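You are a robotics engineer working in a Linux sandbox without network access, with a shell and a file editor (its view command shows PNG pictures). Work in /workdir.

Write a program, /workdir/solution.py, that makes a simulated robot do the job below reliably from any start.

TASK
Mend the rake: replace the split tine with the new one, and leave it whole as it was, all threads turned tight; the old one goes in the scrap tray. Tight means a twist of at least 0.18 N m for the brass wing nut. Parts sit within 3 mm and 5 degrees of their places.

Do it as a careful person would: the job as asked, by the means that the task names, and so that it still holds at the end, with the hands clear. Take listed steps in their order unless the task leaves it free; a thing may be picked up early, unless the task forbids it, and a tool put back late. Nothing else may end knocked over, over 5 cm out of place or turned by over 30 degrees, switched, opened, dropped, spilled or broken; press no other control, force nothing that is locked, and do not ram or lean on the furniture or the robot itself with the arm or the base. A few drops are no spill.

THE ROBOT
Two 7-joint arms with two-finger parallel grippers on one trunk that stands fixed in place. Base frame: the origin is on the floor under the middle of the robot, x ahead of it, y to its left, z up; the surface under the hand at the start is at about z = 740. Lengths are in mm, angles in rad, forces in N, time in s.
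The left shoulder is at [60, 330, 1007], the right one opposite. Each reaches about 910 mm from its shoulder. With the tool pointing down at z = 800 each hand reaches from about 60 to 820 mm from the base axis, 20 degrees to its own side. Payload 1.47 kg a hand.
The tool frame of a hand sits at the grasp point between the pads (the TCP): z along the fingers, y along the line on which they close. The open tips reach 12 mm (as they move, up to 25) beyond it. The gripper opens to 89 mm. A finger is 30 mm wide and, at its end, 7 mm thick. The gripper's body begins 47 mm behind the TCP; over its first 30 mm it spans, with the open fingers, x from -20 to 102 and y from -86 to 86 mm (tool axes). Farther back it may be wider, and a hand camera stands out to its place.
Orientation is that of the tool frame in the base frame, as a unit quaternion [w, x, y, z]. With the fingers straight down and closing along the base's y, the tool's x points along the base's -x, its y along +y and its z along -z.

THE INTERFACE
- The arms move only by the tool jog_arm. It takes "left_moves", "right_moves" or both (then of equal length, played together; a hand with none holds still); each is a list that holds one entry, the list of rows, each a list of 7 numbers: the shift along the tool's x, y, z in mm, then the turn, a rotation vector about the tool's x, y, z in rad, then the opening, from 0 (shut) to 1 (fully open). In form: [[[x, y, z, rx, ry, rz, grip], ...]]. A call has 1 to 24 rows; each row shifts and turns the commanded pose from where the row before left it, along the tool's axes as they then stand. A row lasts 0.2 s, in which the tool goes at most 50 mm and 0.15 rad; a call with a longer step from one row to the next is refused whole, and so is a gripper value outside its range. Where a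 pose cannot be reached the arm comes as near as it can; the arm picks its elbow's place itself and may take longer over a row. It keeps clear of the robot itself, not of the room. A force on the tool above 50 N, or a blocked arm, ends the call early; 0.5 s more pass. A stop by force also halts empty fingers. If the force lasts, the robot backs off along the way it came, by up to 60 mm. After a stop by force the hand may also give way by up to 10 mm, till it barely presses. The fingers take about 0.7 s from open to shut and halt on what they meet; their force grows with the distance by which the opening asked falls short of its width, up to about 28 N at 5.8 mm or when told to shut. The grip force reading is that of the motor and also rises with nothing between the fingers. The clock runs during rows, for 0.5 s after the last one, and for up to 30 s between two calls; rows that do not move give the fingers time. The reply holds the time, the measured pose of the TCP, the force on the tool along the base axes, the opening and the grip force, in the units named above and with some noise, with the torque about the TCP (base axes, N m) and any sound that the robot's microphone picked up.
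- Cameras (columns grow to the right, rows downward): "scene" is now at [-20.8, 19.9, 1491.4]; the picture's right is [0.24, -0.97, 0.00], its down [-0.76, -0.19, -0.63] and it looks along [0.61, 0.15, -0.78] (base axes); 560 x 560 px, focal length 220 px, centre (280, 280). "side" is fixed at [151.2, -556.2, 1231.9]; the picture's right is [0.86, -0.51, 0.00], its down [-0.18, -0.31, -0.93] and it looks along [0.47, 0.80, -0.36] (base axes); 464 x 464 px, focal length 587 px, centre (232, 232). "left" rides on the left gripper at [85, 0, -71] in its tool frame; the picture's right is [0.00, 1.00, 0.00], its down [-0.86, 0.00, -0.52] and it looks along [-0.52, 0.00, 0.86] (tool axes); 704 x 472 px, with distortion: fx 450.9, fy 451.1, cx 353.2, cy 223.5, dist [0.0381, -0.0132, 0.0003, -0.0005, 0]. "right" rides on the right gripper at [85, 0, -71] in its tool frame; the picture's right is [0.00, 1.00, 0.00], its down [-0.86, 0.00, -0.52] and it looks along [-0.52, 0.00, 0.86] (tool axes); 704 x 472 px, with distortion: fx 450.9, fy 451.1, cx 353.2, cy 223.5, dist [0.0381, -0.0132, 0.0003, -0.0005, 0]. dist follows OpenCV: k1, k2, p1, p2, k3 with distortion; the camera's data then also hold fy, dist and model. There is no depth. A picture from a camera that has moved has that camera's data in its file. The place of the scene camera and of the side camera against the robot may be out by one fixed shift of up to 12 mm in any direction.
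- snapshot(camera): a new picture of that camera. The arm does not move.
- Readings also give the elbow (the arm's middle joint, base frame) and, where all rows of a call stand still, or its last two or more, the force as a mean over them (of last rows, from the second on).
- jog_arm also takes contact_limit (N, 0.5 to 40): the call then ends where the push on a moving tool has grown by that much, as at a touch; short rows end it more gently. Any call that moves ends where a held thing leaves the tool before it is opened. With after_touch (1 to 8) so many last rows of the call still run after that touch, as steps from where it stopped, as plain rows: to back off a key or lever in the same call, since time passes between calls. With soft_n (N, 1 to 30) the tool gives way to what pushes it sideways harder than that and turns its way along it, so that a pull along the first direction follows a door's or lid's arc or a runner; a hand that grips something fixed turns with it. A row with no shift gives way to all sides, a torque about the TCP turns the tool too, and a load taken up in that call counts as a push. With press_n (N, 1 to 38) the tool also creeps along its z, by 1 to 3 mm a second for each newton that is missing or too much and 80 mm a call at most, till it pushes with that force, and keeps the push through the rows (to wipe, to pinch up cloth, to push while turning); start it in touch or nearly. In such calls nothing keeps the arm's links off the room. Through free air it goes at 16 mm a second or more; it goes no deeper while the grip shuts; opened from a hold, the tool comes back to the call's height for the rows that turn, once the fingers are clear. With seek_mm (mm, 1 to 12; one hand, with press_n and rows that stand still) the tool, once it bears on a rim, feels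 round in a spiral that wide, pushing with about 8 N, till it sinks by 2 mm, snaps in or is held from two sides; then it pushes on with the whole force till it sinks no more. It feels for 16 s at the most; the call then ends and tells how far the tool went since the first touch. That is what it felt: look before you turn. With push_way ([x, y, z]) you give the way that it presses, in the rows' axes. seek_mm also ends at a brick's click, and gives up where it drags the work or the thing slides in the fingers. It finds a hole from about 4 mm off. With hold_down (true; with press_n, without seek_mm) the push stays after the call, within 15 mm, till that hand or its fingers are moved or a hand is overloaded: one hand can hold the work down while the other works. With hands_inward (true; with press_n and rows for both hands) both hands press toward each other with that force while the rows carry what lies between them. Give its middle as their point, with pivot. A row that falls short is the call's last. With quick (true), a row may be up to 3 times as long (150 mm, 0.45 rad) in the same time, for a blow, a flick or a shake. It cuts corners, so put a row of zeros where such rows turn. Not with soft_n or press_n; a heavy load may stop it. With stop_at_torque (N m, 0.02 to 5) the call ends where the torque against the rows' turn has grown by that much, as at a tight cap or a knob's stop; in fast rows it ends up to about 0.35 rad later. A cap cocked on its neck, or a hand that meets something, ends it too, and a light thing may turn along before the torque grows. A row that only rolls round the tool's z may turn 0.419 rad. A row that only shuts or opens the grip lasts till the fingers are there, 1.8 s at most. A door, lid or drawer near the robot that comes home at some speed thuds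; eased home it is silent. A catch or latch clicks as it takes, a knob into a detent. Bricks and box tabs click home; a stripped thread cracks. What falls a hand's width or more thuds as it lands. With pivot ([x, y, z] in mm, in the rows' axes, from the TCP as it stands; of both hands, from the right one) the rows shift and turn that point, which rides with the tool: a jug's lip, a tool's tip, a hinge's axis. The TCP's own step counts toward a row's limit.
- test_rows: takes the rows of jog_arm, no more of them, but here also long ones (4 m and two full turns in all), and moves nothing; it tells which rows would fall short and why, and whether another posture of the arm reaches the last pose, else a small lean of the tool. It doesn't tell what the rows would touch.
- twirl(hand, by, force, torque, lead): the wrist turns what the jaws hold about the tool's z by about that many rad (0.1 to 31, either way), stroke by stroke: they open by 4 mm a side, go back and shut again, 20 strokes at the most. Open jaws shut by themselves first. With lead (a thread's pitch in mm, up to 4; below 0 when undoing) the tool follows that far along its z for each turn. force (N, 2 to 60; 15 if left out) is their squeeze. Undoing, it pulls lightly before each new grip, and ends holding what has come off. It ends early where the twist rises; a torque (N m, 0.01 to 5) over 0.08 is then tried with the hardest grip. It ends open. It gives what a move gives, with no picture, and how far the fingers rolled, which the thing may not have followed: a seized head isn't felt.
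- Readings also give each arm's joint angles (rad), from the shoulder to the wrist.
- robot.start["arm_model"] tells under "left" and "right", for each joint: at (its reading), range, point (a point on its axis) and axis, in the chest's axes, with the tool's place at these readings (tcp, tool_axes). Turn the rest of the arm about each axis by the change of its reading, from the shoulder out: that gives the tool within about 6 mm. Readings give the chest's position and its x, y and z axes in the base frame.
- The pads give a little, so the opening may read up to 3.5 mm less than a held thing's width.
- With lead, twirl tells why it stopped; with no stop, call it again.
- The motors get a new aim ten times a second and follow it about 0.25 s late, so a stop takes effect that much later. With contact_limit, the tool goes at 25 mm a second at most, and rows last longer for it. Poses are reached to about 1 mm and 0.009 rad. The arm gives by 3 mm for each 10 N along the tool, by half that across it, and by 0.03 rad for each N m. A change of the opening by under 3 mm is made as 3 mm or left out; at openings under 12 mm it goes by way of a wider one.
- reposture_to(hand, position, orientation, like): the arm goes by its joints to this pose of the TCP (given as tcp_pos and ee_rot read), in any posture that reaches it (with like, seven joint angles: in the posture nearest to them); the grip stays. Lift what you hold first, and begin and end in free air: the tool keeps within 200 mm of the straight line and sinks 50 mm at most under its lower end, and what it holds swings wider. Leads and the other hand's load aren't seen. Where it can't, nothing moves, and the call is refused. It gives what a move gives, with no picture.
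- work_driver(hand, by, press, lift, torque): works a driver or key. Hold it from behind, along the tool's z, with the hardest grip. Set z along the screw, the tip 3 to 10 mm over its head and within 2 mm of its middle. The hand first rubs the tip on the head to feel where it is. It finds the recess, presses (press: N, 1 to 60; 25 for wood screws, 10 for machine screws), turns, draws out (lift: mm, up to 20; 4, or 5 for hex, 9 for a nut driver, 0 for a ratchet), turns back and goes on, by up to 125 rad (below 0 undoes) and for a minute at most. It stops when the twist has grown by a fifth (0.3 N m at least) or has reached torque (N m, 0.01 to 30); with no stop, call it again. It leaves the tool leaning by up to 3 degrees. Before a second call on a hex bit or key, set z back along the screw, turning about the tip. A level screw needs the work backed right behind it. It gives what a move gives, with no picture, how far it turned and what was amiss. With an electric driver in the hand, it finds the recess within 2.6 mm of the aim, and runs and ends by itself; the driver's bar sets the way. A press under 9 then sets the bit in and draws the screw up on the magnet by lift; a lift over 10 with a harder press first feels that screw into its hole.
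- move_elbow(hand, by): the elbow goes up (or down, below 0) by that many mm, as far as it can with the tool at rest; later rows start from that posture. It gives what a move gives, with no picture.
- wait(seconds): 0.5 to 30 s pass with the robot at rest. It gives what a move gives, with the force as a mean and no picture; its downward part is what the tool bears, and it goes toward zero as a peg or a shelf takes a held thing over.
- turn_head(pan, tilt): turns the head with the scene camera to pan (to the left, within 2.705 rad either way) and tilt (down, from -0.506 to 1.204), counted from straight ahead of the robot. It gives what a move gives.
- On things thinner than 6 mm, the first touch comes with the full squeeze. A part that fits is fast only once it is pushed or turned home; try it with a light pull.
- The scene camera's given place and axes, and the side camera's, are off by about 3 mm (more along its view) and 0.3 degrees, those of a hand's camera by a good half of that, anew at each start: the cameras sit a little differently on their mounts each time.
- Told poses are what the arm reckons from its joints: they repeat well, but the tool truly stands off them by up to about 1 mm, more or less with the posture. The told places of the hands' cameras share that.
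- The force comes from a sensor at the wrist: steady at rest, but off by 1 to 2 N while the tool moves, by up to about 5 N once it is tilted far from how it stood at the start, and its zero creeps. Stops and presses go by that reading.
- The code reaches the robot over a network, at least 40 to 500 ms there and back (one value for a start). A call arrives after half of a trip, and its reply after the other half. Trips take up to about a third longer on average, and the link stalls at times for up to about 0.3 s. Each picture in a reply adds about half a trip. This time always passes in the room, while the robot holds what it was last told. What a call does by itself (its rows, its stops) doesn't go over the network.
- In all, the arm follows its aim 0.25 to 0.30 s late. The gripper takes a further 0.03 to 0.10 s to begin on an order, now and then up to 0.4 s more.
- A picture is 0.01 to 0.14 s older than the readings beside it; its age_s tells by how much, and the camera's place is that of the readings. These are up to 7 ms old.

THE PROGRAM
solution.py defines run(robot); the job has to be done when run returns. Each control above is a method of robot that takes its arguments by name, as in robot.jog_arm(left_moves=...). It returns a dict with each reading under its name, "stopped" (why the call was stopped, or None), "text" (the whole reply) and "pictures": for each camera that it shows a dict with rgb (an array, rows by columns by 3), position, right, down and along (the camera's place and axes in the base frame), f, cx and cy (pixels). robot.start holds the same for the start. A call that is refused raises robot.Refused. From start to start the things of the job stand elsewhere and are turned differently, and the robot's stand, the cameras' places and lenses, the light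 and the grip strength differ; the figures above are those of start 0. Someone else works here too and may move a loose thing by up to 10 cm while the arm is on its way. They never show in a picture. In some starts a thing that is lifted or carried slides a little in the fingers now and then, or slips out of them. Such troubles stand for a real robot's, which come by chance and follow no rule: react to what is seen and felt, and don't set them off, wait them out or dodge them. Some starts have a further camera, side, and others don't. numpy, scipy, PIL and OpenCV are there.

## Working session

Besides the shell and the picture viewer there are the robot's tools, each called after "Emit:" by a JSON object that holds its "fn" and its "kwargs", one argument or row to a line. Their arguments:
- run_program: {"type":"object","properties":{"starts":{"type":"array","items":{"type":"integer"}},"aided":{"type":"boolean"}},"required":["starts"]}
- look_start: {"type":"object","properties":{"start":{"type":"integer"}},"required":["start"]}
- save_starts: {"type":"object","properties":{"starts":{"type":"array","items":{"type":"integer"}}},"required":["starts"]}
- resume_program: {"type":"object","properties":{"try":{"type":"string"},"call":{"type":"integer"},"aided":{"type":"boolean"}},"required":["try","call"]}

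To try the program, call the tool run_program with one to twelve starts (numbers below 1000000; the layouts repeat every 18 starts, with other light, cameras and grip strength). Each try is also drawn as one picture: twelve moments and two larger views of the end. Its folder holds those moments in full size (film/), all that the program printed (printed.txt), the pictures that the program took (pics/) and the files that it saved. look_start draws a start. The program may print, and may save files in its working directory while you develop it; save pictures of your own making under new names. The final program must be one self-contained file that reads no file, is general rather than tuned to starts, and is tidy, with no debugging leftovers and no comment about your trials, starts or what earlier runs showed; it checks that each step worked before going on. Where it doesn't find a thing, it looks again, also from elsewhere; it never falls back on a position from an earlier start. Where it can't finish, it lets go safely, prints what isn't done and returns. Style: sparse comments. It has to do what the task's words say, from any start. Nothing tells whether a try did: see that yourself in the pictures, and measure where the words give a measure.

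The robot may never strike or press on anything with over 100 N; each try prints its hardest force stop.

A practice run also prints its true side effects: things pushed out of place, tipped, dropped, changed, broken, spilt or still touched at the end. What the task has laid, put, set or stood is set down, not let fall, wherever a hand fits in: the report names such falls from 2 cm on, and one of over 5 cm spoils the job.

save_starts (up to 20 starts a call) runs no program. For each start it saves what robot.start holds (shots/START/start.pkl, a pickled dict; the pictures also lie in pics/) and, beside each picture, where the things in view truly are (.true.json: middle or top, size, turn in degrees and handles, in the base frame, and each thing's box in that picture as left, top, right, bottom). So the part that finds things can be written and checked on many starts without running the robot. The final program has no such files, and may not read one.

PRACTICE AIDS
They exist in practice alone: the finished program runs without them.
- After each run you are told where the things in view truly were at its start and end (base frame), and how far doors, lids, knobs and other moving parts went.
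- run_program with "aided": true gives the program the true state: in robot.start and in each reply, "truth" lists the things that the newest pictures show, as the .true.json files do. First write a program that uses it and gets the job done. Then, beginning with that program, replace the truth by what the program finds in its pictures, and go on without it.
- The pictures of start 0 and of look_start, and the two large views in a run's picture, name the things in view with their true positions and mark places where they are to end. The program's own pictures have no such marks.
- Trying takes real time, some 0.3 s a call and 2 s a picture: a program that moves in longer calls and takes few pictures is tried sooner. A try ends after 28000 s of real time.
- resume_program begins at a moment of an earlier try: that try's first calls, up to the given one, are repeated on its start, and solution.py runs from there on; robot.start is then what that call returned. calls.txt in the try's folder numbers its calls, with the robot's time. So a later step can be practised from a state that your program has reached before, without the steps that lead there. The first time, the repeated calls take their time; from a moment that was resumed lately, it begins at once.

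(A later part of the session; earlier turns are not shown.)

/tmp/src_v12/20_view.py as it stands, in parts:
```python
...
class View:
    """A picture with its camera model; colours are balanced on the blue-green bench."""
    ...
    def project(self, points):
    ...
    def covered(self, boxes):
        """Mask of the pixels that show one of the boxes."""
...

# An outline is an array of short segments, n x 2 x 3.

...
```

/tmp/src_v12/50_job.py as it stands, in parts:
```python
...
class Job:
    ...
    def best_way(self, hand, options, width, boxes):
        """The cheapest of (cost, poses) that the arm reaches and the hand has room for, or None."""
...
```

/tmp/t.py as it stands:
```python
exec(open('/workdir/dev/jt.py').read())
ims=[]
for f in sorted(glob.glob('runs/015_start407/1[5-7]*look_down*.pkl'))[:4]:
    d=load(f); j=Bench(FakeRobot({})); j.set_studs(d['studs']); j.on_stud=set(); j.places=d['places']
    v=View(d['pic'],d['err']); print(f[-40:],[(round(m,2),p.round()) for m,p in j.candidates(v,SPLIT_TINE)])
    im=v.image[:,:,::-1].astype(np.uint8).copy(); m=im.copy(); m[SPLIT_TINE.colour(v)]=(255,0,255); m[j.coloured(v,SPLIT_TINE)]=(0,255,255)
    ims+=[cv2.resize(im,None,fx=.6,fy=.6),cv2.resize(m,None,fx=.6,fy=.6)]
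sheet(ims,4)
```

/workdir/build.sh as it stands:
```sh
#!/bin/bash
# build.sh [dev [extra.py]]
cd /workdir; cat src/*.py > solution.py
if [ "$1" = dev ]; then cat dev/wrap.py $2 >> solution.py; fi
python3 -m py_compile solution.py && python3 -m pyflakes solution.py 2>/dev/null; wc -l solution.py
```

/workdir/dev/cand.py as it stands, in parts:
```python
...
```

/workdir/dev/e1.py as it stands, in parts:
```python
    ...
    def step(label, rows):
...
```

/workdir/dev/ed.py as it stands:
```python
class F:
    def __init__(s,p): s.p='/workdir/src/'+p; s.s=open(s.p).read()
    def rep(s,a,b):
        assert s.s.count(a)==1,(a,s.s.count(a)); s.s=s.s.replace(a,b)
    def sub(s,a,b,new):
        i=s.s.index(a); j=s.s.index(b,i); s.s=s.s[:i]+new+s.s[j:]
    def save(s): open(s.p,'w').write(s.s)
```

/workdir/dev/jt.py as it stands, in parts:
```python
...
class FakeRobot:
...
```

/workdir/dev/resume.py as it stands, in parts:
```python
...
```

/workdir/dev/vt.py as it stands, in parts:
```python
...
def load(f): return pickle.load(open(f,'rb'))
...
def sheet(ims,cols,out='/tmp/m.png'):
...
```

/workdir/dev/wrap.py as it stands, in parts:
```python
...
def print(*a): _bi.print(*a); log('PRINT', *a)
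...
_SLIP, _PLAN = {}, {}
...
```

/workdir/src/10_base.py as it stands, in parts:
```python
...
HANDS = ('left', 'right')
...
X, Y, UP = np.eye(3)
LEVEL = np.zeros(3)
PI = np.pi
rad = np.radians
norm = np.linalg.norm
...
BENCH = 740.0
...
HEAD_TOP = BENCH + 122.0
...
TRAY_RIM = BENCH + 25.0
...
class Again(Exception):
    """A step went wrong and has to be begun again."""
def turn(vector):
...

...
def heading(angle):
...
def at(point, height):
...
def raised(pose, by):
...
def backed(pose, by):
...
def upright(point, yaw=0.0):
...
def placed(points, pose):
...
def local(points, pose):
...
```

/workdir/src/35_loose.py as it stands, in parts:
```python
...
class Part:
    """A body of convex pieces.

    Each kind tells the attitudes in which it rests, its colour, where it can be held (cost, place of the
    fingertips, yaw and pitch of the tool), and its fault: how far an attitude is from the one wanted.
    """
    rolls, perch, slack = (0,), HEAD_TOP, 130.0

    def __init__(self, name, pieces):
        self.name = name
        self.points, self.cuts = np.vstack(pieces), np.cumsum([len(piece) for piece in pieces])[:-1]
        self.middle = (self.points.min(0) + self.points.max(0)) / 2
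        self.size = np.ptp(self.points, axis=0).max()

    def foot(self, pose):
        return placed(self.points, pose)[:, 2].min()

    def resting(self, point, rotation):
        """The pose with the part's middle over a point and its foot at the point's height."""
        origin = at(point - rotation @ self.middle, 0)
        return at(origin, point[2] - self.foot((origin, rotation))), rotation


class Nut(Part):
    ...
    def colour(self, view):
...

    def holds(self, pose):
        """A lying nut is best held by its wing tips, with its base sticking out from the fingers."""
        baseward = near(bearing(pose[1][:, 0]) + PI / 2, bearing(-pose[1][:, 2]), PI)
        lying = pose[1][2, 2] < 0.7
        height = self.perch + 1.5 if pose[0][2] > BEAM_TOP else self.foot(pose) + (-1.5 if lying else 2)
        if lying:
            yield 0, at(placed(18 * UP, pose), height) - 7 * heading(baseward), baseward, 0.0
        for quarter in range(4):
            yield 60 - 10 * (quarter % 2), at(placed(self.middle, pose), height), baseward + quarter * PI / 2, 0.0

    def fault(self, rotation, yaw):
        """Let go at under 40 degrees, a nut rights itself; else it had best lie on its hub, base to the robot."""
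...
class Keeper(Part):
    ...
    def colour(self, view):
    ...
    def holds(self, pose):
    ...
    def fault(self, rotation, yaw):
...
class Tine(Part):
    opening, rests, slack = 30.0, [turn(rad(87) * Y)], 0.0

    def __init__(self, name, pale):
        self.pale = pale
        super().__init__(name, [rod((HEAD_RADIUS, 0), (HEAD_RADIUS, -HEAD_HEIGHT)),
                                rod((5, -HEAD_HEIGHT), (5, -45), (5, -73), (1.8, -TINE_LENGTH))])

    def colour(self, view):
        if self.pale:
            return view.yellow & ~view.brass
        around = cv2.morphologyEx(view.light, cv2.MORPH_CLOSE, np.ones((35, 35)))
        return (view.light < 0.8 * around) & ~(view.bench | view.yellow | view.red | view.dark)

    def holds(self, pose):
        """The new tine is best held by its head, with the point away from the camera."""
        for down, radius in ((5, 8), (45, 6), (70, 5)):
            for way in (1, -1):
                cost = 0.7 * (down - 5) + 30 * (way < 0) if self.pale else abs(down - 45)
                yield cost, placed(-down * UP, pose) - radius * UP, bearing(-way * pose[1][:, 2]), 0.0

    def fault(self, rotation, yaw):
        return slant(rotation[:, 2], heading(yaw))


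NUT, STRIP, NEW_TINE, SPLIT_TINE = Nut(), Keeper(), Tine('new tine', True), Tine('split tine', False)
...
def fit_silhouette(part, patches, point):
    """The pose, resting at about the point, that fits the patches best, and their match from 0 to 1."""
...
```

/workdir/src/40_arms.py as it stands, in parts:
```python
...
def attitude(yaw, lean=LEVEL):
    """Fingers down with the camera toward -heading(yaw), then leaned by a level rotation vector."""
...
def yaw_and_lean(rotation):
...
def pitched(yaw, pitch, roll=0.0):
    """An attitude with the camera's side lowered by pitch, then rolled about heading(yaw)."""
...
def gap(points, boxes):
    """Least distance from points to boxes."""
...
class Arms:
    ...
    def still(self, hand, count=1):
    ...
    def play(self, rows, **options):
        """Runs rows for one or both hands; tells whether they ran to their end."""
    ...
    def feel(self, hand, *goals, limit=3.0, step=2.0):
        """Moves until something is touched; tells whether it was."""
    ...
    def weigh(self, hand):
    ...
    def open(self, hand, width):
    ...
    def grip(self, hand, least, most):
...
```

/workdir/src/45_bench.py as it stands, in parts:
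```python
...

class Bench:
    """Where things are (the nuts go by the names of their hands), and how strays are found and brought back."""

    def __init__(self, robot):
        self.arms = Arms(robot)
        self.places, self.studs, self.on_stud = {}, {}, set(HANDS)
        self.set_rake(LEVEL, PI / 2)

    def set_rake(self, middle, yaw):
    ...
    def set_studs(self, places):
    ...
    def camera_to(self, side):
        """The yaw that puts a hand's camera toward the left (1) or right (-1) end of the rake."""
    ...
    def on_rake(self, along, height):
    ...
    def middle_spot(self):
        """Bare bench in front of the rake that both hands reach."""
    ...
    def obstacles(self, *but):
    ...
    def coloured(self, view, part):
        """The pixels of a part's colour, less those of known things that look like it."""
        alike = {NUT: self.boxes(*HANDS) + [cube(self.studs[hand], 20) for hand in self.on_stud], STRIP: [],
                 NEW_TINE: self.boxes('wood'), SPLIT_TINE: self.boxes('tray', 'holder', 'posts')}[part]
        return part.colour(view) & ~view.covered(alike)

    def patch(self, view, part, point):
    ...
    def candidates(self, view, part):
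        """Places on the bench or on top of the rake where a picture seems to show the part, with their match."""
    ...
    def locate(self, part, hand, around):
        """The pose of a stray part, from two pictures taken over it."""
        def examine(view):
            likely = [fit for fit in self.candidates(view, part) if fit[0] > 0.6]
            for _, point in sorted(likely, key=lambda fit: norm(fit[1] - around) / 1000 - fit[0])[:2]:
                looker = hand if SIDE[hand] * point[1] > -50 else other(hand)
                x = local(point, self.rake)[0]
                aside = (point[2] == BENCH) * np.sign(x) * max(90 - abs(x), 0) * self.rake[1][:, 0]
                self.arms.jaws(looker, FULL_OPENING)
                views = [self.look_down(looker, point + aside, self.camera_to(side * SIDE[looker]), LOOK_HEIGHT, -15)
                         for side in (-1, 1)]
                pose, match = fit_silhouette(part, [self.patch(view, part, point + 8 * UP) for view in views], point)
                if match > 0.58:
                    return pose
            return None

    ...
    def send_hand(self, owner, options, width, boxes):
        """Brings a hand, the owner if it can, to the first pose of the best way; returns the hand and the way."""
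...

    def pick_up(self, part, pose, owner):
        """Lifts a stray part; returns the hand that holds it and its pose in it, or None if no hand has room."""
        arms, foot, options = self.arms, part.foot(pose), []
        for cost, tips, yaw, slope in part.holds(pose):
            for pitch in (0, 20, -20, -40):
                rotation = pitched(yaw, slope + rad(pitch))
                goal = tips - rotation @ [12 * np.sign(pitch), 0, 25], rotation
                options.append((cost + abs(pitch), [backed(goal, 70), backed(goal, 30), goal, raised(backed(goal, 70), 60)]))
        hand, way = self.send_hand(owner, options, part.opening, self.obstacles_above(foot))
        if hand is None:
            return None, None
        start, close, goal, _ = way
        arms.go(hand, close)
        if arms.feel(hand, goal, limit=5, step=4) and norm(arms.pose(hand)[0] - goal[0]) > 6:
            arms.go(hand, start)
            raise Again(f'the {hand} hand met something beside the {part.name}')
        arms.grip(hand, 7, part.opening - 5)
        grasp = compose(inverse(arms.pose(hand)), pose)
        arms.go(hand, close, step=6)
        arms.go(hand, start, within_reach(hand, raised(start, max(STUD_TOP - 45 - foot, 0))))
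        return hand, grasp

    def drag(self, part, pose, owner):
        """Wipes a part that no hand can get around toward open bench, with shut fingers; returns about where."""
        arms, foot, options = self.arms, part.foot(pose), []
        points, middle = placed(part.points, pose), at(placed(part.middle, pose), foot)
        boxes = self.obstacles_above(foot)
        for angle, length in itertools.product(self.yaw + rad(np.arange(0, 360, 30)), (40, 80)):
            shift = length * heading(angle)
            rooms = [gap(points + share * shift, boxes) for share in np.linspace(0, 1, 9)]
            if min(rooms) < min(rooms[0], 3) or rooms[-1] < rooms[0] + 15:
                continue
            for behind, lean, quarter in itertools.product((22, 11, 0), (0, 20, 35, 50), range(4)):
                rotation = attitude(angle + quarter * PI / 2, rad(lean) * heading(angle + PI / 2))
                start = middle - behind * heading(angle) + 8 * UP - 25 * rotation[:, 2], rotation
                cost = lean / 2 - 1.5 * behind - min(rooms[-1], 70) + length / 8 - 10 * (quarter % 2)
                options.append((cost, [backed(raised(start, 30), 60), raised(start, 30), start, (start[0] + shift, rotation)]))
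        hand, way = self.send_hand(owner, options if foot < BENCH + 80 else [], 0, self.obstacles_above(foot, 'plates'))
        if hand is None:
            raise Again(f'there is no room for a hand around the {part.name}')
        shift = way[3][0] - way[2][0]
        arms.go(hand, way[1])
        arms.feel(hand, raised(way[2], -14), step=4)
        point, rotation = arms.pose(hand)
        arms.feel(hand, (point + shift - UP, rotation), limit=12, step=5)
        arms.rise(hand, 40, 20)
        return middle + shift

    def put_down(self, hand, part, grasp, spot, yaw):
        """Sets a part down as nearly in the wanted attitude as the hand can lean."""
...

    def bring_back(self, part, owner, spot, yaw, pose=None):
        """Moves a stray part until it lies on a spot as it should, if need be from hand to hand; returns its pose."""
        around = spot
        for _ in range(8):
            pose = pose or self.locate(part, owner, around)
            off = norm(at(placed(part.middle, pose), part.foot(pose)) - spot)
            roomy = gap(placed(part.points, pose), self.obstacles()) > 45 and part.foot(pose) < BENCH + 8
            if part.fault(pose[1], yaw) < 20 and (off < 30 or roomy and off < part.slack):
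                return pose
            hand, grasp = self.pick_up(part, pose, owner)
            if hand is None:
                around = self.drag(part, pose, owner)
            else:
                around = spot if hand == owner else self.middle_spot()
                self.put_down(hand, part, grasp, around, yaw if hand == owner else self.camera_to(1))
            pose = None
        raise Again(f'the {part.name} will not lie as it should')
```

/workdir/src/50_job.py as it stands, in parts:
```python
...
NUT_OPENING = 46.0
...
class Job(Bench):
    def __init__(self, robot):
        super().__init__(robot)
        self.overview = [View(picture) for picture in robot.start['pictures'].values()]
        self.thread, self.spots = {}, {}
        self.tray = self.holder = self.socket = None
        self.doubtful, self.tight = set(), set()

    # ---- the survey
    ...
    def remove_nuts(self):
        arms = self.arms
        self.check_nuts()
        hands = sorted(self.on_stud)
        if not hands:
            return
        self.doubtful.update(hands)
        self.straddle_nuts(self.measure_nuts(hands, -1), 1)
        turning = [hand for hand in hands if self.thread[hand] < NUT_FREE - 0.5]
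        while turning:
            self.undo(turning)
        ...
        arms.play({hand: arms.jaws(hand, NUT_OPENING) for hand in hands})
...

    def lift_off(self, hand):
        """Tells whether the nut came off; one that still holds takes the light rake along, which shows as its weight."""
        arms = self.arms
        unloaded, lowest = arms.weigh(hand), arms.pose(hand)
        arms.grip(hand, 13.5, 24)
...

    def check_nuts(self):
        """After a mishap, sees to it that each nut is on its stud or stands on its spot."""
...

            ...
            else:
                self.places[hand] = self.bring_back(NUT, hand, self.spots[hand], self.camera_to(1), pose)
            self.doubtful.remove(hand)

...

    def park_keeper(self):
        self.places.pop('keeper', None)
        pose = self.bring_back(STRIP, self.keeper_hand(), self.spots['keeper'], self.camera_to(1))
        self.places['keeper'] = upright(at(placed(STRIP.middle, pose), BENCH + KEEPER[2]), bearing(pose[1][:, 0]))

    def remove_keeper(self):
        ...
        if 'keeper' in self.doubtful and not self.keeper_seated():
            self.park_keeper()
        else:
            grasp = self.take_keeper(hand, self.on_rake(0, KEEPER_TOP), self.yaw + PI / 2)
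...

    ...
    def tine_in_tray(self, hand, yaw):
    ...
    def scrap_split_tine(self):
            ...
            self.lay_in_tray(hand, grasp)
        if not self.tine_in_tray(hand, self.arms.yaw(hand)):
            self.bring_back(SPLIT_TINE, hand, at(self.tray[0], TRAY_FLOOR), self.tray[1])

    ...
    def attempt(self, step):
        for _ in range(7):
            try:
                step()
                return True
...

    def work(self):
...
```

View /tmp/m.png

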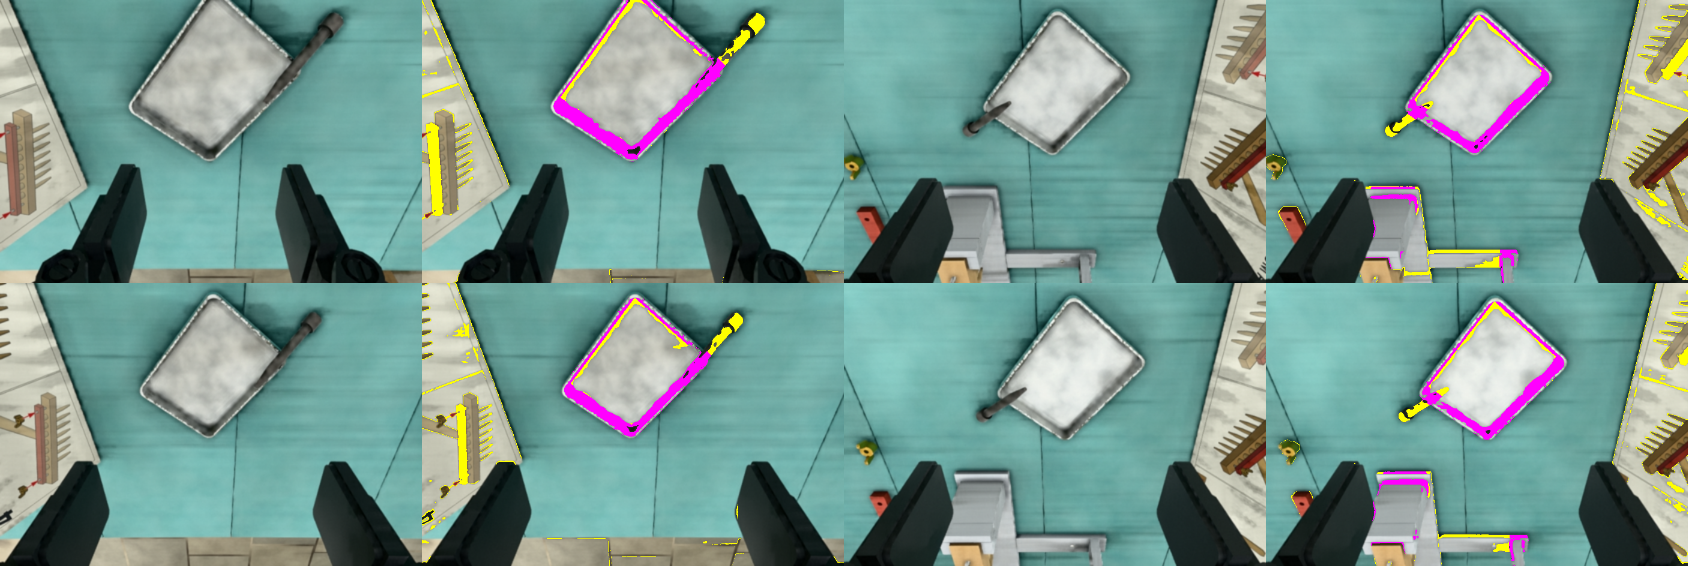

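```bash
cd /workdir && awk '/INJECTED slip right/{p=1} /STEP remove_keeper/{p=0} p' runs/015_start410/log.txt | grep -v "sight_nuts\|look_down\| snap \|see_nut\|clear_hands\|straddle_nuts.travel" | dev/fl 170 | sed 's/ j=.*//; s/remove_nuts\.//; s/ t=[0-9.]*//; s/p=\[[0-9.]* [-0-9.]* /z=[/' | cut -c1-110 | head -56
```

```text
 INJECTED slip right [620.8 -181.6 919.4]
85 set_down.travel r z=[919.4] y=92.1 F=[0.0 -0.1 0.3] T=-0.02 w=0.0
PRINT Setback: a part slipped out of the right hand.
 triangulate -> ([620.85 -181.33 892.74] [0. 0. 0.])
96 straddle_nuts r z=[907.8] y=89.8 F=[0.2 -0.3 0.2] T=0.01 w=46.0
97 remove_nuts r z=[907.9] y=89.8 F=[0.2 -0.3 0.0] T=0.01 w=46.0
98 lift_off.weigh r z=[907.9] y=89.8 F=[0.1 -0.3 0.3] T=0.01 w=46.0
99 lift_off._gripped.grip r z=[907.8] y=89.8 F=[0.5 0.2 0.1] T=0.0 w=16.8
100 lift_off.go r z=[911.4] y=89.8 F=[0.5 -0.2 -2.1] T=0.01 w=16.8
101 lift_off.weigh r z=[911.4] y=89.8 F=[0.4 -0.1 -2.1] T=0.01 w=16.8
102 lift_off.feel r z=[907.6] y=89.8 F=[0.4 0.1 -1.2] T=0.01 w=16.8
103 lift_off.open r z=[908.3] y=89.8 F=[0.2 0.0 0.0] T=0.01 w=45.6
104 undo.stroke r z=[908.9] y=124.3 F=[1.0 -4.4 0.5] T=-0.33 w=17.2
 >> stopped in row 6 (right hand): the torque grew by the amount asked
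PRINT Setback: a nut does not come off.
 triangulate -> ([620.2 -181.01 892.67] [0. 0. 0.])
115 straddle_nuts r z=[907.4] y=96.0 F=[0.3 0.1 0.3] T=0.02 w=46.0
116 remove_nuts r z=[907.5] y=96.0 F=[0.3 0.0 0.4] T=0.0 w=46.0
117 lift_off.weigh r z=[907.5] y=96.0 F=[0.2 -0.1 0.2] T=0.01 w=46.0
118 lift_off._gripped.grip r z=[907.5] y=95.8 F=[0.5 -0.4 0.3] T=0.01 w=16.8
119 lift_off.go r z=[910.2] y=95.8 F=[0.3 -0.1 -2.1] T=0.01 w=16.8
120 lift_off.weigh r z=[910.5] y=95.8 F=[0.2 -0.5 -2.2] T=0.02 w=16.8
121 lift_off.feel r z=[908.0] y=96.2 F=[0.5 -1.2 -1.8] T=-0.06 w=16.8
122 lift_off.open r z=[908.3] y=96.2 F=[0.3 -0.2 0.0] T=0.01 w=45.6
123 undo.stroke r z=[908.0] y=123.0 F=[-2.1 2.4 0.3] T=-0.49 w=17.2
 >> stopped in row 5 (right hand): the torque grew by the amount asked
PRINT Setback: a nut does not come off.
 triangulate -> ([620.76 -182.23 892.67] [0. 0. 0.])
134 straddle_nuts r z=[906.9] y=96.2 F=[0.7 0.4 0.1] T=0.01 w=45.6
135 remove_nuts r z=[907.0] y=96.2 F=[0.7 0.4 0.1] T=0.01 w=45.6
136 lift_off.weigh r z=[907.0] y=96.2 F=[0.5 0.3 0.0] T=0.01 w=45.6
137 lift_off._gripped.grip r z=[907.0] y=96.2 F=[0.4 0.4 0.3] T=0.01 w=16.8
138 lift_off.go r z=[910.2] y=96.2 F=[-0.4 0.9 -2.0] T=0.0 w=16.8
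139 lift_off.weigh r z=[910.2] y=96.2 F=[-0.6 0.8 -2.1] T=0.01 w=16.8
140 lift_off.feel r z=[907.6] y=96.2 F=[-1.3 -0.4 -0.4] T=0.0 w=16.8
141 lift_off.open r z=[907.7] y=96.2 F=[0.1 0.1 0.3] T=0.02 w=45.6
142 undo.stroke r z=[907.2] y=124.5 F=[-1.3 3.6 0.0] T=-0.5 w=17.2
 >> stopped in row 5 (right hand): the torque grew by the amount asked
PRINT Setback: a nut does not come off.
 triangulate -> ([620.66 -182.53 892.6] [0. 0. 0.])
153 straddle_nuts r z=[906.8] y=95.8 F=[0.2 0.0 0.2] T=0.02 w=46.0
154 remove_nuts r z=[907.0] y=95.8 F=[0.4 0.0 0.1] T=0.01 w=46.0
155 lift_off.weigh r z=[906.9] y=95.8 F=[0.3 -0.1 0.1] T=0.01 w=46.0
156 lift_off._gripped.grip r z=[907.0] y=95.8 F=[0.3 0.0 0.2] T=0.02 w=16.8
157 lift_off.go r z=[911.7] y=95.8 F=[0.6 -0.3 -0.2] T=0.01 w=16.8
158 lift_off.weigh r z=[911.1] y=95.8 F=[0.6 -0.4 -0.5] T=0.01 w=16.8
159 lift_off.go r z=[919.5] y=95.8 F=[0.5 0.0 -0.1] T=0.01 w=16.8
160 lift_off.weigh r z=[919.3] y=95.8 F=[0.6 -0.2 0.0] T=0.01 w=16.8
161 set_down.travel r z=[807.1] y=270.3 F=[0.2 -0.1 0.0] T=0.02 w=16.8
162 set_down.go r z=[787.1] y=270.8 F=[0.6 -0.1 0.1] T=0.02 w=16.8
163 set_down.feel r z=[767.2] y=270.3 F=[-0.5 -0.4 1.3] T=0.02 w=16.8
 >> stopped in row 9 (right hand): touch
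164 set_down.open r z=[767.3] y=270.3 F=[0.0 -0.3 0.6] T=0.02 w=45.6
165 set_down.rise.go r z=[807.3] y=270.3 F=[0.4 0.0 -0.1] T=0.03 w=45.6
 INJECTED slip right [578.7 -124.7 935.4]
173 remove_keeper.set_down.travel r z=[935.4] y=89.9 F=[0.5 0.1 -0.3] T=0.01 w=0.0
```

```bash
cd /workdir && python3 - <<'EOF'
exec(open('dev/ed.py').read())
f=F('35_loose.py')
f.rep("    rolls, perch, slack = (0,), HEAD_TOP, 130.0","    rolls, perch = (0,), HEAD_TOP")
f.rep("    opening, rests, slack = 30.0, [turn(rad(87) * Y)], 0.0","    opening, rests = 30.0, [turn(rad(tilt) * Y) for tilt in (87, 115, 68)]")
f.rep("""        return (view.light < 0.8 * around) & ~(view.bench | view.yellow | view.red | view.dark)
""","""        shaded = (view.light < 0.8 * around) & (view.light > 0.18) & ~(view.bench | view.yellow | view.red)
        return cv2.morphologyEx(shaded.astype(np.uint8), cv2.MORPH_OPEN, np.ones((5, 5))) > 0
""")
f.save()

f=F('45_bench.py')
f.rep("if fit[0] > 0.6]","if fit[0] > 0.55]")
f.sub("    def pick_up(","        hand, way = self.send_hand(owner, options, part.opening",'''    def pick_up(self, part, pose, owner):
        """Lifts a stray part; returns the hand that holds it and its pose in it, or None if no hand has room."""
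        arms, foot = self.arms, part.foot(pose)
''')
f.rep("self.send_hand(owner, options, part.opening,","self.send_hand(owner, list(grips(part, pose)), part.opening,")
f.rep("class Bench:",'''def grips(part, pose):
    """Ways to a lying part: (cost, [start, close, grip, lifted])."""
    for (cost, tips, yaw, slope), pitch, roll in itertools.product(part.holds(pose), (0, 20, -20, -40), (0, 10, -10)):
        rotation = pitched(yaw, slope + rad(pitch), rad(roll))
        goal = tips + (part.opening / 2 + 4) * np.sin(rad(abs(roll))) * UP - rotation @ [12 * np.sign(pitch), 0, 25], rotation
        yield cost + abs(pitch) + 3 * abs(roll), [backed(goal, 70), backed(goal, 30), goal, raised(backed(goal, 70), 60)]


class Bench:''')
f.rep("""rad(np.arange(0, 360, 30)), (40, 80)):""","""rad(np.arange(0, 360, 30)), (25, 50, 80)):""")
f.rep("""            if min(rooms) < min(rooms[0], 3) or rooms[-1] < rooms[0] + 15:
                continue
""","""            if min(rooms) < min(rooms[0], 3) or rooms[-1] < 10:
                continue
            easy = [grip for grip in grips(part, (pose[0] + shift, pose[1])) if grip[0] <= 50]
            if not any(best_way(hand, easy, part.opening + 10, boxes) for hand in HANDS):
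                continue
""")
f.sub("    def bring_back(","        raise Again(f'the {part.name} will not",'''    def bring_back(self, part, owner, spot, yaw, slack=0.0, pose=None):
        """Moves a stray part, if need be from hand to hand, until it lies as it should; returns its pose.

        With slack it may stay that far off the spot if there is room around it. The split tine is always laid anew.
        """
        around, laid = spot, part is not SPLIT_TINE
        for _ in range(8):
            pose = pose or self.locate(part, owner, around)
            off = norm(at(placed(part.middle, pose), part.foot(pose)) - spot)
            roomy = gap(placed(part.points, pose), self.obstacles()) > 45 and part.foot(pose) < BENCH + 8
            if laid and part.fault(pose[1], yaw) < 20 and (off < 30 or roomy and off < slack):
                return pose
            hand, grasp = self.pick_up(part, pose, owner)
            if hand is None:
                around = self.drag(part, pose, owner)
            else:
                around, laid = spot if hand == owner else self.middle_spot(), True
                self.put_down(hand, part, grasp, around, yaw if hand == owner else self.camera_to(1))
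            pose = None
''')
f.save()

f=F('50_job.py')
f.sub("        unloaded, lowest = arms.weigh(hand), arms.pose(hand)","    def check_nuts(",'''        limit, lowest = arms.weigh(hand) + 1.2, arms.pose(hand)
        arms.grip(hand, 13.5, 24)
        for rise in (4, 8):
            arms.rise(hand, rise, 3)
            if arms.weigh(hand) > limit:
                arms.play({hand: arms.roll(hand, 0.3, 0.05) + arms.still(hand, 2)}, stop_at_torque=0.15)
                if arms.weigh(hand) > limit:
                    arms.feel(hand, (lowest[0], arms.pose(hand)[1]), limit=8)
                    arms.open(hand, NUT_OPENING)
                    return False
        return True

''')
f.rep('''"""Tells whether the nut came off; one that still holds takes the light rake along, which shows as its weight."""''',
'''"""Tells whether the nut came off. One that still holds bears the light rake, and is turned on under that pull."""''')
f.rep("    def check_nuts(self):","    def check_nuts(self, slack):")
f.rep("self.camera_to(1), pose)","self.camera_to(1), slack, pose)")
f.rep("""        self.check_nuts()
        hands = sorted(self.on_stud)""","""        self.check_nuts(0)
        hands = sorted(self.on_stud)""")
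f.rep("        self.check_nuts()\n","        self.check_nuts(130)\n")
f.rep("    def park_keeper(self):","    def park_keeper(self, slack):")
f.rep("self.spots['keeper'], self.camera_to(1))","self.spots['keeper'], self.camera_to(1), slack)")
f.rep("""            self.park_keeper()
        else:""","""            self.park_keeper(0)
        else:""")
f.rep("            self.park_keeper()\n","            self.park_keeper(130)\n")
f.rep("        if not self.tine_in_tray(hand, self.arms.yaw(hand)):","        if not self.tine_in_tray(hand, self.arms.yaw(hand)) or (grasp is None and self.setbacks < 4):")
f.rep("        for _ in range(7):\n            try:\n                step()","        for self.setbacks in range(7):\n            try:\n                step()")
f.rep("        self.doubtful, self.tight = set(), set()\n","        self.doubtful, self.tight, self.setbacks = set(), set(), 0\n")
f.save()
EOF
./build.sh; cat > /tmp/t1.py <<'EOF'
exec(open('/workdir/dev/jt.py').read())
fs=sorted(glob.glob('runs/015_start407/1[5-7]*look_down*.pkl'))[:4]; vs=[]
for f in fs:
    d=load(f); j=Bench(FakeRobot({})); j.set_studs(d['studs']); j.on_stud=set(); j.places=d['places']
    v=View(d['pic'],d['err']); vs.append(v); print([(round(float(m),2),p.round().tolist()) for m,p in j.candidates(v,SPLIT_TINE) if m>.45])
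p=np.array([608.,327,740]); t=time.time()
for a,b in ((0,1),(2,3)):
    pose,m=fit_silhouette(SPLIT_TINE,[j.patch(v,SPLIT_TINE,p+8*UP) for v in (vs[a],vs[b])],p); print(placed(SPLIT_TINE.middle,pose),pose[1][:,2],m,time.time()-t)
EOF
python3 /tmp/t1.py; python3 dev/cand.py 012_start334 012_start340| sed 's/keepe[^|]*//' | grep split; cat >> /tmp/t.py <<'EOF'
EOF
grep -c . /tmp/t.py
```

```text
1725 solution.py
[(0.47, [731.0, 321.0, 740.0]), (0.73, [812.0, 484.0, 740.0])]
[(0.64, [485.0, 181.0, 740.0])]
[(0.61, [612.0, 330.0, 740.0])]
[(0.58, [608.0, 318.0, 740.0]), (0.58, [447.0, 156.0, 740.0]), (0.64, [646.0, 80.0, 740.0])]
[617.6  328.6  768.38] [-0.67 -0.61 -0.42] 0.4848246697354141 0.23589062690734863
[616.4  328.   768.38] [-0.68 -0.6  -0.42] 0.5873886595698458 0.4749109745025635
334 059_| split 0.65 [-113,263,0]
334 076_search-loo nut 0.81 [-149,213,0] | | split 0.72 [196,146,0] | split 0.79 [-210,-29,0]
334 085_lay_in_tra nut 0.84 [-149,214,0] | | split 0.69 [-39,165,0] | split 0.56 [55,138,0] | split 0.66 [63,70,0] | split 0.61 [-90,-34,0]
334 091_lay_in_tra nut 0.85 [-150,214,0] | | split 0.70 [25,292,0] | split 0.58 [-47,160,0] | split 0.65 [85,106,0]
334 134_| split 0.68 [67,257,0] | split 0.61 [-114,265,0]
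334 136_search-loo nut 0.76 [-151,213,0] | | split 0.77 [13,274,0] | split 0.61 [-256,71,0] | split 0.58 [-38,58,0]
334 150_search-loo nut 0.83 [-148,-215,0] | | split 0.58 [157,-14,0] | split 0.74 [-314,157,0]
334 156_search-loo nut 0.83 [-131,-289,0] | | split 0.64 [-317,148,0]
340 074_search-loo nut 0.80 [-190,215,0] | | split 0.75 [-209,-17,0]
340 083_lay_in_tra split 0.55 [33,395,0]
340 089_lay_in_tra split 0.73 [-72,291,0] | split 0.74 [36,377,0] | split 0.65 [-66,429,0]
340 135_| split 0.56 [-37,37,122]
340 137_search-loo nut 0.61 [-189,213,0] | | split 0.81 [-79,294,0]
340 150_search-loo nut 0.78 [-150,-214,0] | | split 0.67 [157,-22,0]
8
```

```bash
cd /workdir && python3 - <<'EOF'
exec(open('dev/ed.py').read())
f=F('35_loose.py')
f.sub("        shaded = (view.light < 0.8 * around)","    def holds(self, pose):\n        \"\"\"The new",'''        labels = cv2.connectedComponents((view.light < 0.35).astype(np.uint8))[1]
        fingers = cv2.dilate((np.isin(labels, labels[-1]) & (labels > 0)).astype(np.uint8), np.ones((11, 11))) > 0
        shaded = (view.light < 0.8 * around) & ~(view.bench & (view.light > 0.5) | view.yellow | view.red | fingers)
        return cv2.morphologyEx(shaded.astype(np.uint8), cv2.MORPH_OPEN, np.ones((5, 5))) > 0

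''')
f.rep("view.bench & (view.light > 0.5) | view.yellow","view.bench | view.yellow")
f.save()
EOF
cat >> /tmp/t1.py <<'EOF'
ims=[]
for v in vs:
    P=j.patch(v,SPLIT_TINE,p+8*UP); c=v.project(placed(SPLIT_TINE.middle,pose)).astype(int)
    im=v.image[:,:,::-1].astype(np.uint8).copy(); m=im.copy(); m[v.bench]=(90,90,0); m[v.red]=(0,0,255); m[v.yellow]=(0,128,255); m[SPLIT_TINE.colour(v)]=(255,0,255); m[P.shown]=(0,255,255)
    for q in v.project(placed(SPLIT_TINE.points,pose)): cv2.circle(m,tuple(q.astype(int)),0,(0,0,0))
    for x in (im,m): ims.append(cv2.resize(cv2.getRectSubPix(x,(200,200),tuple(map(float,c))),None,fx=1.5,fy=1.5,interpolation=0))
sheet(ims,4)
EOF
python3 /tmp/t1.py; python3 dev/cand.py 012_start334 012_start340| sed 's/keepe[^|]*//' | grep split
```

```text
[(0.47, [731.0, 321.0, 740.0]), (0.5, [606.0, 314.0, 740.0])]
[]
[(0.72, [617.0, 330.0, 740.0])]
[(0.54, [598.0, 311.0, 740.0]), (0.64, [646.0, 80.0, 740.0])]
[617.   329.2  768.38] [-0.66 -0.62 -0.42] 0.5158448330111925 0.276561975479126
[617.6  329.   768.38] [-0.67 -0.61 -0.42] 0.6155900604854547 0.5044975280761719
334 091_lay_in_tra nut 0.85 [-150,214,0] | | split 0.70 [25,292,0]
334 134_| split 0.64 [65,258,0]
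334 136_search-loo nut 0.76 [-151,213,0] | | split 0.80 [13,273,0]
334 150_search-loo nut 0.83 [-148,-215,0] | | split 0.58 [157,-14,0]
340 089_lay_in_tra split 0.73 [-72,291,0]
340 137_search-loo nut 0.61 [-189,213,0] | | split 0.82 [-76,296,0]
340 150_search-loo nut 0.78 [-150,-214,0] | | split 0.67 [157,-22,0]
```

View /tmp/m.png

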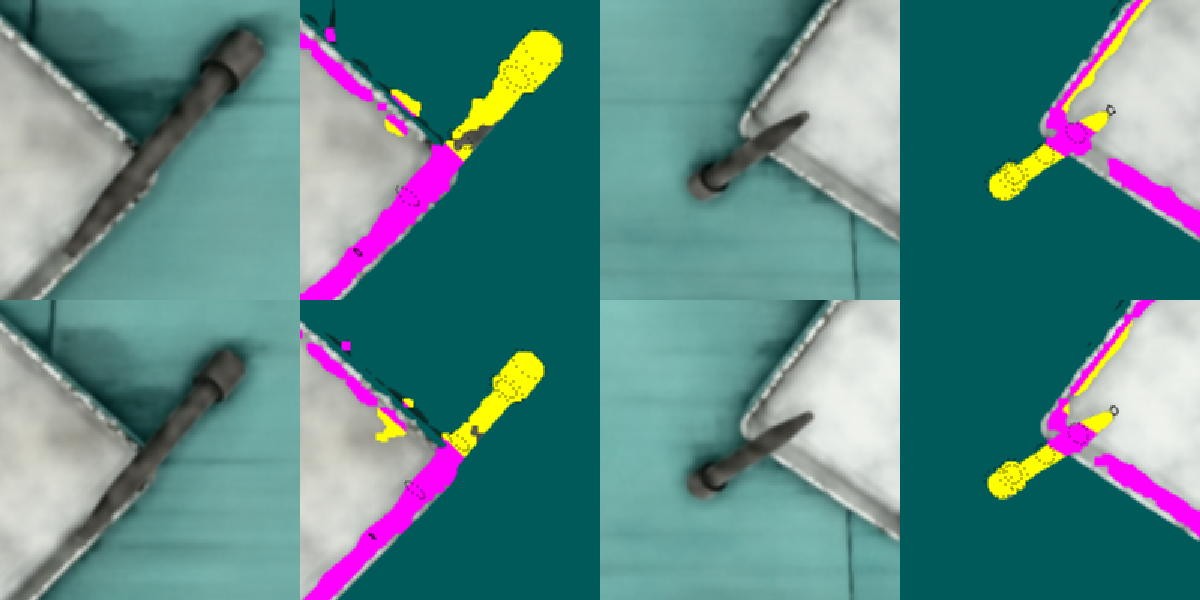

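```bash
cd /workdir && python3 - <<'EOF'
exec(open('dev/ed.py').read())
f=F('45_bench.py')
f.rep("return part.colour(view) & ~view.covered(alike)","return part.colour(view) & ~grown(view.covered(alike), 4)")
f.save()
f=F('35_loose.py')
f.rep("cv2.dilate((np.isin(labels, labels[-1]) & (labels > 0)).astype(np.uint8), np.ones((11, 11))) > 0","grown(np.isin(labels, labels[-1]) & (labels > 0), 5)")
f.rep("return cv2.morphologyEx(shaded.astype(np.uint8), cv2.MORPH_OPEN, np.ones((5, 5))) > 0","return grown(~grown(~shaded, 2), 2)")
f.save()
f=F('20_view.py')
f.rep("# An outline is an array","""def grown(mask, pixels):
    return cv2.dilate(mask.astype(np.uint8), np.ones((2 * pixels + 1,) * 2)) > 0


# An outline is an array""")
f.save()
EOF
python3 /tmp/t1.py; cat > /tmp/t.py <<'EOF'
exec(open('/workdir/dev/jt.py').read())
class A:
    def __getattr__(s,n): return lambda *a,**k: None
    def pose(s,h): return LEVEL,np.eye(3)
def test(rx,ry,part,p,R,owner,tray=None,keeper=None):
    j=Bench(FakeRobot({})); j.set_rake(np.array([rx,ry,0.]),PI/2); j.places['holder']=upright(j.on_rake(-250,BENCH))
    if tray: j.places['tray']=upright([*tray[:2],TRAY_RIM],rad(tray[2]))
    if keeper: j.places['keeper']=upright([*keeper,752],PI/2)
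    j.arms=A(); pose=part.resting(np.array(p,float),R); got=[]
    sh=j.send_hand; t=time.time()
    def spy(*a):
        r=sh(*a); got.append(r)
        if r[0]:
            y,l=yaw_and_lean(r[1][2][1]); print('  ',r[0],'yaw',round(np.degrees(y)%360),'lean',np.degrees(l[:2]).round(),'tips',local(placed(25*UP,r[1][2]),j.rake).round(),'shift',(r[1][3][0]-r[1][2][0]).round(),f'{time.time()-t:.1f}s')
        return r
    j.send_hand=spy; print(part.name,local(np.array(p),j.rake),end='')
    if j.pick_up(part,pose,owner)[0] is None:
        try: j.drag(part,pose,owner)
        except Again as e: print('  ',e,f'{time.time()-t:.1f}s')
L=lambda a: turn(rad(a)*UP)@turn(rad(87)*Y)
test(620,-70,STRIP,(562,-65,740),turn(PI/2*UP),'right')
test(670,70,STRIP,(590,65,740),turn(PI/2*UP),'left')
test(570,30,NUT,(612,-170,740),turn(rad(156)*UP)@turn(PI/2*X),'right')
test(670,-20,NUT,(698,356,744),turn(rad(128)*UP)@turn(PI/2*X),'left',(702,308,-118))
test(570,80,NEW_TINE,(495,-43,740),L(83),'right',None,(457,70))
test(570,80,NEW_TINE,(515,43,740),L(83),'right',None,(405,80))
test(570,80,NEW_TINE,(530,43,748),L(90),'right',None,(405,80))
test(570,-20,NEW_TINE,(570,-205,740),L(0),'right')
test(570,-20,NEW_TINE,(630,-80,740),L(90),'right')
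test(620,-20,SPLIT_TINE,(680,80,740),L(60),'left')
test(670,-20,SPLIT_TINE,(730,80,740),L(60),'left')
test(670,-20,SPLIT_TINE,(732,286,744),L(81),'left',(702,307,-117))
test(570,30,SPLIT_TINE,(617,329,740),turn(rad(222)*UP)@turn(rad(115)*Y),'left',(696,358,-129))
EOF
python3 /tmp/t.py
```

```text
[(0.5, [606.0, 314.0, 740.0])]
[(0.5, [600.0, 312.0, 740.0]), (0.47, [675.0, 47.0, 740.0])]
[(0.66, [614.0, 333.0, 740.0])]
[(0.47, [595.0, 309.0, 740.0]), (0.64, [646.0, 80.0, 740.0])]
[617.4  328.8  768.38] [-0.67 -0.61 -0.42] 0.6317162851381806 0.22784852981567383
[617.6  329.6  768.38] [-0.66 -0.62 -0.42] 0.6250561293219578 0.44948816299438477
keeper [-58.   5.   0.]   right yaw 90 lean [ -0. -35.] tips [-36.   5.   8.] shift [-80.   0.   0.] 0.9s
keeper [-80.  -5.   0.]   left yaw 90 lean [ -0. -10.] tips [-80.  -5.   5.] shift [-12.   0. 129.] 0.0s
nut [  42. -200.    0.]   right yaw 150 lean [10. 17.] tips [  23. -189.    8.] shift [ 69. -40.   0.] 0.4s
nut [ 28. 376.   4.]   left yaw 180 lean [ 0. -0.] tips [ 28. 376.  12.] shift [  0. -50.   0.] 0.3s
new tine [ -75. -123.    0.]   right yaw 263 lean [ -1. -10.] tips [-70. -78.   4.] shift [-12.   1. 129.] 0.0s
new tine [-55. -37.   0.]   right yaw 270 lean [ -0. -35.] tips [-33. -37.   8.] shift [-50.   0.   0.] 0.7s
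new tine [-40. -37.   8.]   right yaw 270 lean [ -0. -35.] tips [-29. -37.  16.] shift [-50.   0.   0.] 0.9s
new tine [   0. -185.    0.]   there is no room for a hand around the new tine 0.2s
new tine [ 60. -60.   0.]   right yaw 120 lean [30. 18.] tips [ 49. -41.   8.] shift [ 40. -69.   0.] 0.5s
split tine [ 60. 100.   0.]   left yaw 150 lean [-17.  10.] tips [54. 90.  8.] shift [40. 69.  0.] 0.4s
split tine [ 60. 100.   0.]   there is no room for a hand around the split tine 0.2s
split tine [ 62. 306.   4.]   left yaw 261 lean [ 0. -0.] tips [ 69. 350.   5.] shift [  0.   0. 130.] 0.1s
split tine [ 47. 299.   0.]   left yaw 222 lean [ 0. -0.] tips [ 17. 272.   1.] shift [  0.   0. 130.] 0.0s
```

```bash
cd /workdir && python3 - <<'EOF'
exec(open('dev/ed.py').read())
f=F('45_bench.py')
f.sub("            for behind, lean, quarter in","        hand, way = self.send_hand(owner, options if foot",'''            front = at(points[(points @ shift).argmax()], foot)
            touches = [(0, middle - 22 * heading(angle)), (15, middle - 11 * heading(angle)), (30, middle),
                       (50, 0.85 * front + 0.15 * middle)]
            for (cost, touch), lean, quarter in itertools.product(touches, (0, 20, 35, 50), range(4)):
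                rotation = attitude(angle + quarter * PI / 2, rad(lean) * heading(angle + PI / 2))
                start = touch + 8 * UP - 25 * rotation[:, 2], rotation
                cost += lean / 2 - min(rooms[-1], 70) + length / 8 - 10 * (quarter % 2)
                options.append((cost, [backed(raised(start, 30), 60), raised(start, 30), start, (start[0] + shift, rotation)]))
''')
f.save()
EOF
python3 /tmp/t.py | sed -n '1p;8p'; cat > /tmp/x.py <<'EOF'
def _main(job):
    job.on_stud={'right'}; job.doubtful={'right'}; job.places['left']=upright(job.spots['left'],job.camera_to(1)); job.arms.opening={'left':46.,'right':46.}
    job.arms.robot.n=96
    for step, rows in (('remove_keeper', 12), ('scrap_split_tine', 25), ('fit_new_tine', 17), ('refit_keeper', 12), ('screw_nuts', 14)):
        for h in HANDS: _PLAN[step, h, False] = [rows]
    _PLAN['remove_nuts','right',False]=[11,12,13]
    job.work()
EOF
python3 dev/resume.py 015_start410 remove_nuts "" /tmp/x.py; sed -n 95,98p runs/015_start410/calls.txt
```

```text
keeper [-58.   5.   0.]   right yaw 90 lean [ -0. -35.] tips [-36.   5.   8.] shift [-80.   0.   0.] 0.9s
new tine [   0. -185.    0.]   there is no room for a hand around the new tine 0.1s
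1843 solution.py
resume at call 18
95 199.3 s jog_arm
96 200.9 s jog_arm
97 201.6 s jog_arm
98 202.8 s jog_arm
```

Emit:
{"fn": "resume_program", "kwargs": {
  "try": "runs/015_start410",
  "call": 95,
  "aided": true
}}

```text
start 410: the program ran to its end; ended at 527 s after 195 calls; force stops 0; side effects: rake tine split was dropped, not set down; picture: runs/016_start410/film.png
truly, at the start (base frame, mm): tine middle [620.0, 14.0, 812.0], turned -90.0 degrees; tine middle [620.0, -14.0, 812.0], turned -90.0 degrees; tine middle [620.0, -42.0, 812.0], turned -90.0 degrees; tine middle [620.0, -70.0, 812.0], turned -90.0 degrees; tine middle [620.0, -320.0, 798.0], turned -90.0 degrees; tine middle [620.0, -126.0, 812.0], turned -90.0 degrees; tine middle [620.0, -154.0, 812.0], turned -90.0 degrees; keeper strip middle [620.0, -70.0, 868.0], turned -90.0 degrees; brass wing nut middle [620.0, 42.0, 884.0], turned -90.0 degrees; brass wing nut middle [620.0, -182.0, 884.0], turned -90.0 degrees; split tine middle [620.0, -98.0, 812.0], turned -90.0 degrees; rake scrap top [712.0, 137.0, 744.0], turned -65.0 degrees; olive rake middle [734.0, -70.0, 853.0], turned -90.0 degrees
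truly, at the end (base frame, mm): tine middle [619.0, 13.0, 812.0], turned -89.0 degrees; tine middle [620.0, -15.0, 812.0], turned -90.0 degrees; tine middle [620.0, -43.0, 812.0], turned -90.0 degrees; tine middle [620.0, -71.0, 812.0], turned -89.0 degrees; tine middle [620.0, -320.0, 798.0], turned -90.0 degrees; tine middle [620.0, -126.0, 812.0], turned -94.0 degrees; tine middle [620.0, -155.0, 812.0], turned -94.0 degrees; keeper strip middle [455.0, -72.0, 746.0], turned -90.0 degrees; brass wing nut middle [470.0, 143.0, 750.0], turned -89.0 degrees; brass wing nut middle [471.0, -285.0, 750.0], turned -89.0 degrees; split tine middle [678.0, -12.0, 751.0], turned -20.0 degrees; rake scrap top [712.0, 137.0, 744.0], turned -65.0 degrees; olive rake middle [734.0, -71.0, 853.0], turned -90.0 degrees
Setback: a part slipped out of the right hand.
Setback: a part slipped out of the right hand.
Setback: a part slipped out of the right hand.
Setback: a part slipped out of the right hand.
Setback: a part slipped out of the left hand.
Setback: a move was cut short.
Setback: a move was cut short.
Setback: a move was cut short.
Setback: a move was cut short.
Setback: a move was cut short.
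Setback: a move was cut short.
Not done: put the split tine in the tray; fit the new tine; put the keeper back; screw the nuts tight.
time 526.8 calls 291
```

```bash
cd /workdir && grep -c "roll\|lift_off t=" runs/016_start410/log.txt; grep "lift_off" runs/016_start410/log.txt | grep -v "grip\|weigh" | dev/fl 110 | sed 's/ j=.*//; s/remove_nuts\.//; s/ t=[0-9.]*//' | head -14; dev/sm 016_start410 170 | head -14; awk '/locate ->/{c++} c==2' runs/016_start410/log.txt | head -8 | cut -c1-250;  awk '/locate ->/{c++} c==1' runs/016_start410/log.txt | head -8 | cut -c1-250
```

```text
3
108 lift_off.rise.go r p=[620.5 -181.8 910.7] y=90.3 F=[0.2 0.1 -2.0] T=0.02 w=16.8
111 lift_off r p=[620.6 -181.5 911.0] y=101.4 F=[0.3 -0.2 0.2] T=0.01 w=0.0
126 lift_off.rise.go r p=[619.7 -181.9 910.6] y=96.0 F=[0.4 0.3 -2.1] T=-0.01 w=16.8
129 lift_off r p=[620.3 -181.7 911.2] y=110.5 F=[0.3 -0.2 0.4] T=0.02 w=0.0
144 lift_off.rise.go r p=[620.0 -182.3 910.7] y=96.2 F=[0.1 1.3 -2.0] T=0.01 w=16.8
147 lift_off r p=[620.2 -182.5 911.7] y=113.0 F=[0.4 -0.3 -0.1] T=0.02 w=0.0
162 lift_off.rise.go r p=[620.7 -183.3 911.6] y=95.9 F=[0.2 0.4 0.2] T=0.01 w=16.8
164 lift_off.rise.go r p=[620.3 -183.0 919.9] y=96.0 F=[0.4 -0.2 -0.2] T=0.01 w=16.8
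170 STEP remove_keeper 310.6
176 INJECTED slip right [619.7 -124.9 936.2]
178 Setback: a part slipped out of the right hand.
197 STEP find_split_tine 354.1
200 STEP scrap_split_tine 363
207 INJECTED slip left [619.9 -93.3 1015.7]
209 Setback: a part slipped out of the left hand.
220 T keeper strip [455 -72 746] -90 0 [740 752]
220 T nut [470 143 750] -89 0 [740 761]
220 T nut [471 -285 750] -89 0 [740 761]
220 T split tine [678 -12 751] -20 94 [738 763]
221 Setback: a move was cut short.
235 Setback: a move was cut short.
251 Setback: a move was cut short.
```

```bash
cd /workdir && awk '/^[0-9]+ /{n=$1} n>=218&&n<=222' runs/016_start410/log.txt | grep -v "^ *T " | cut -c1-260
```

```text
218 search.look_down.travel t=394.5 l p=[710.6, 170.2, 979.9] y=270.2 l=[ 0.1 -0.1] F=[-0.2, -0.1, 0.0] T=-0.01 w=88.9 j=[3.0, -1.0, -0.9]
219 search.look_down.travel t=395.6 l p=[710.6, 170.0, 980.0] y=270.2 l=[ 0.1 -0.1] F=[-0.1, -0.3, -0.1] T=0.0 w=88.9 j=[3.0, -0.9, -0.7]
    >> left hand out of reach, approached as far as the arm can: row 1
220 snap left bring_back.locate.search.look_down
       fit_silhouette -> (<[675.08 -59.7  748.81] z=[-0.025, -0.998, 0.052] x=[-0.001, -0.052, -0.999]>, 0.707)
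       fit_silhouette -> (<[775.75 -45.07 779.13] z=[0.78, 0.502, 0.375] x=[0.315, 0.203, -0.927]>, 0.624)
       fit_silhouette -> (<[ 598.34 -116.15  747.25] z=[-0.692, -0.585, -0.423] x=[0.323, 0.273, -0.906]>, 0.742)
221 examine.look_down.travel t=399.5 l p=[676.4, 75.5, 979.2] y=90.3 l=[ 0.2 -0.3] F=[-0.4, -0.1, 0.0] T=0.0 w=88.9 j=[3.1, -1.2, -1.2]
    >> left hand out of reach, approached as far as the arm can: row 13 (row 13: joint 1 at its end (1 is at the shoulder); short by 29.0 mm and 0.0 rad)
PRINT Setback: a move was cut short.
222 _main.clear_hands.go t=400.6 l p=[676.5, 75.0, 979.5] y=90.2 l=[ 0.1 -0.4] F=[-0.1, -0.3, -0.3] T=-0.01 w=88.9 j=[3.1, -1.2, -1.2]
```

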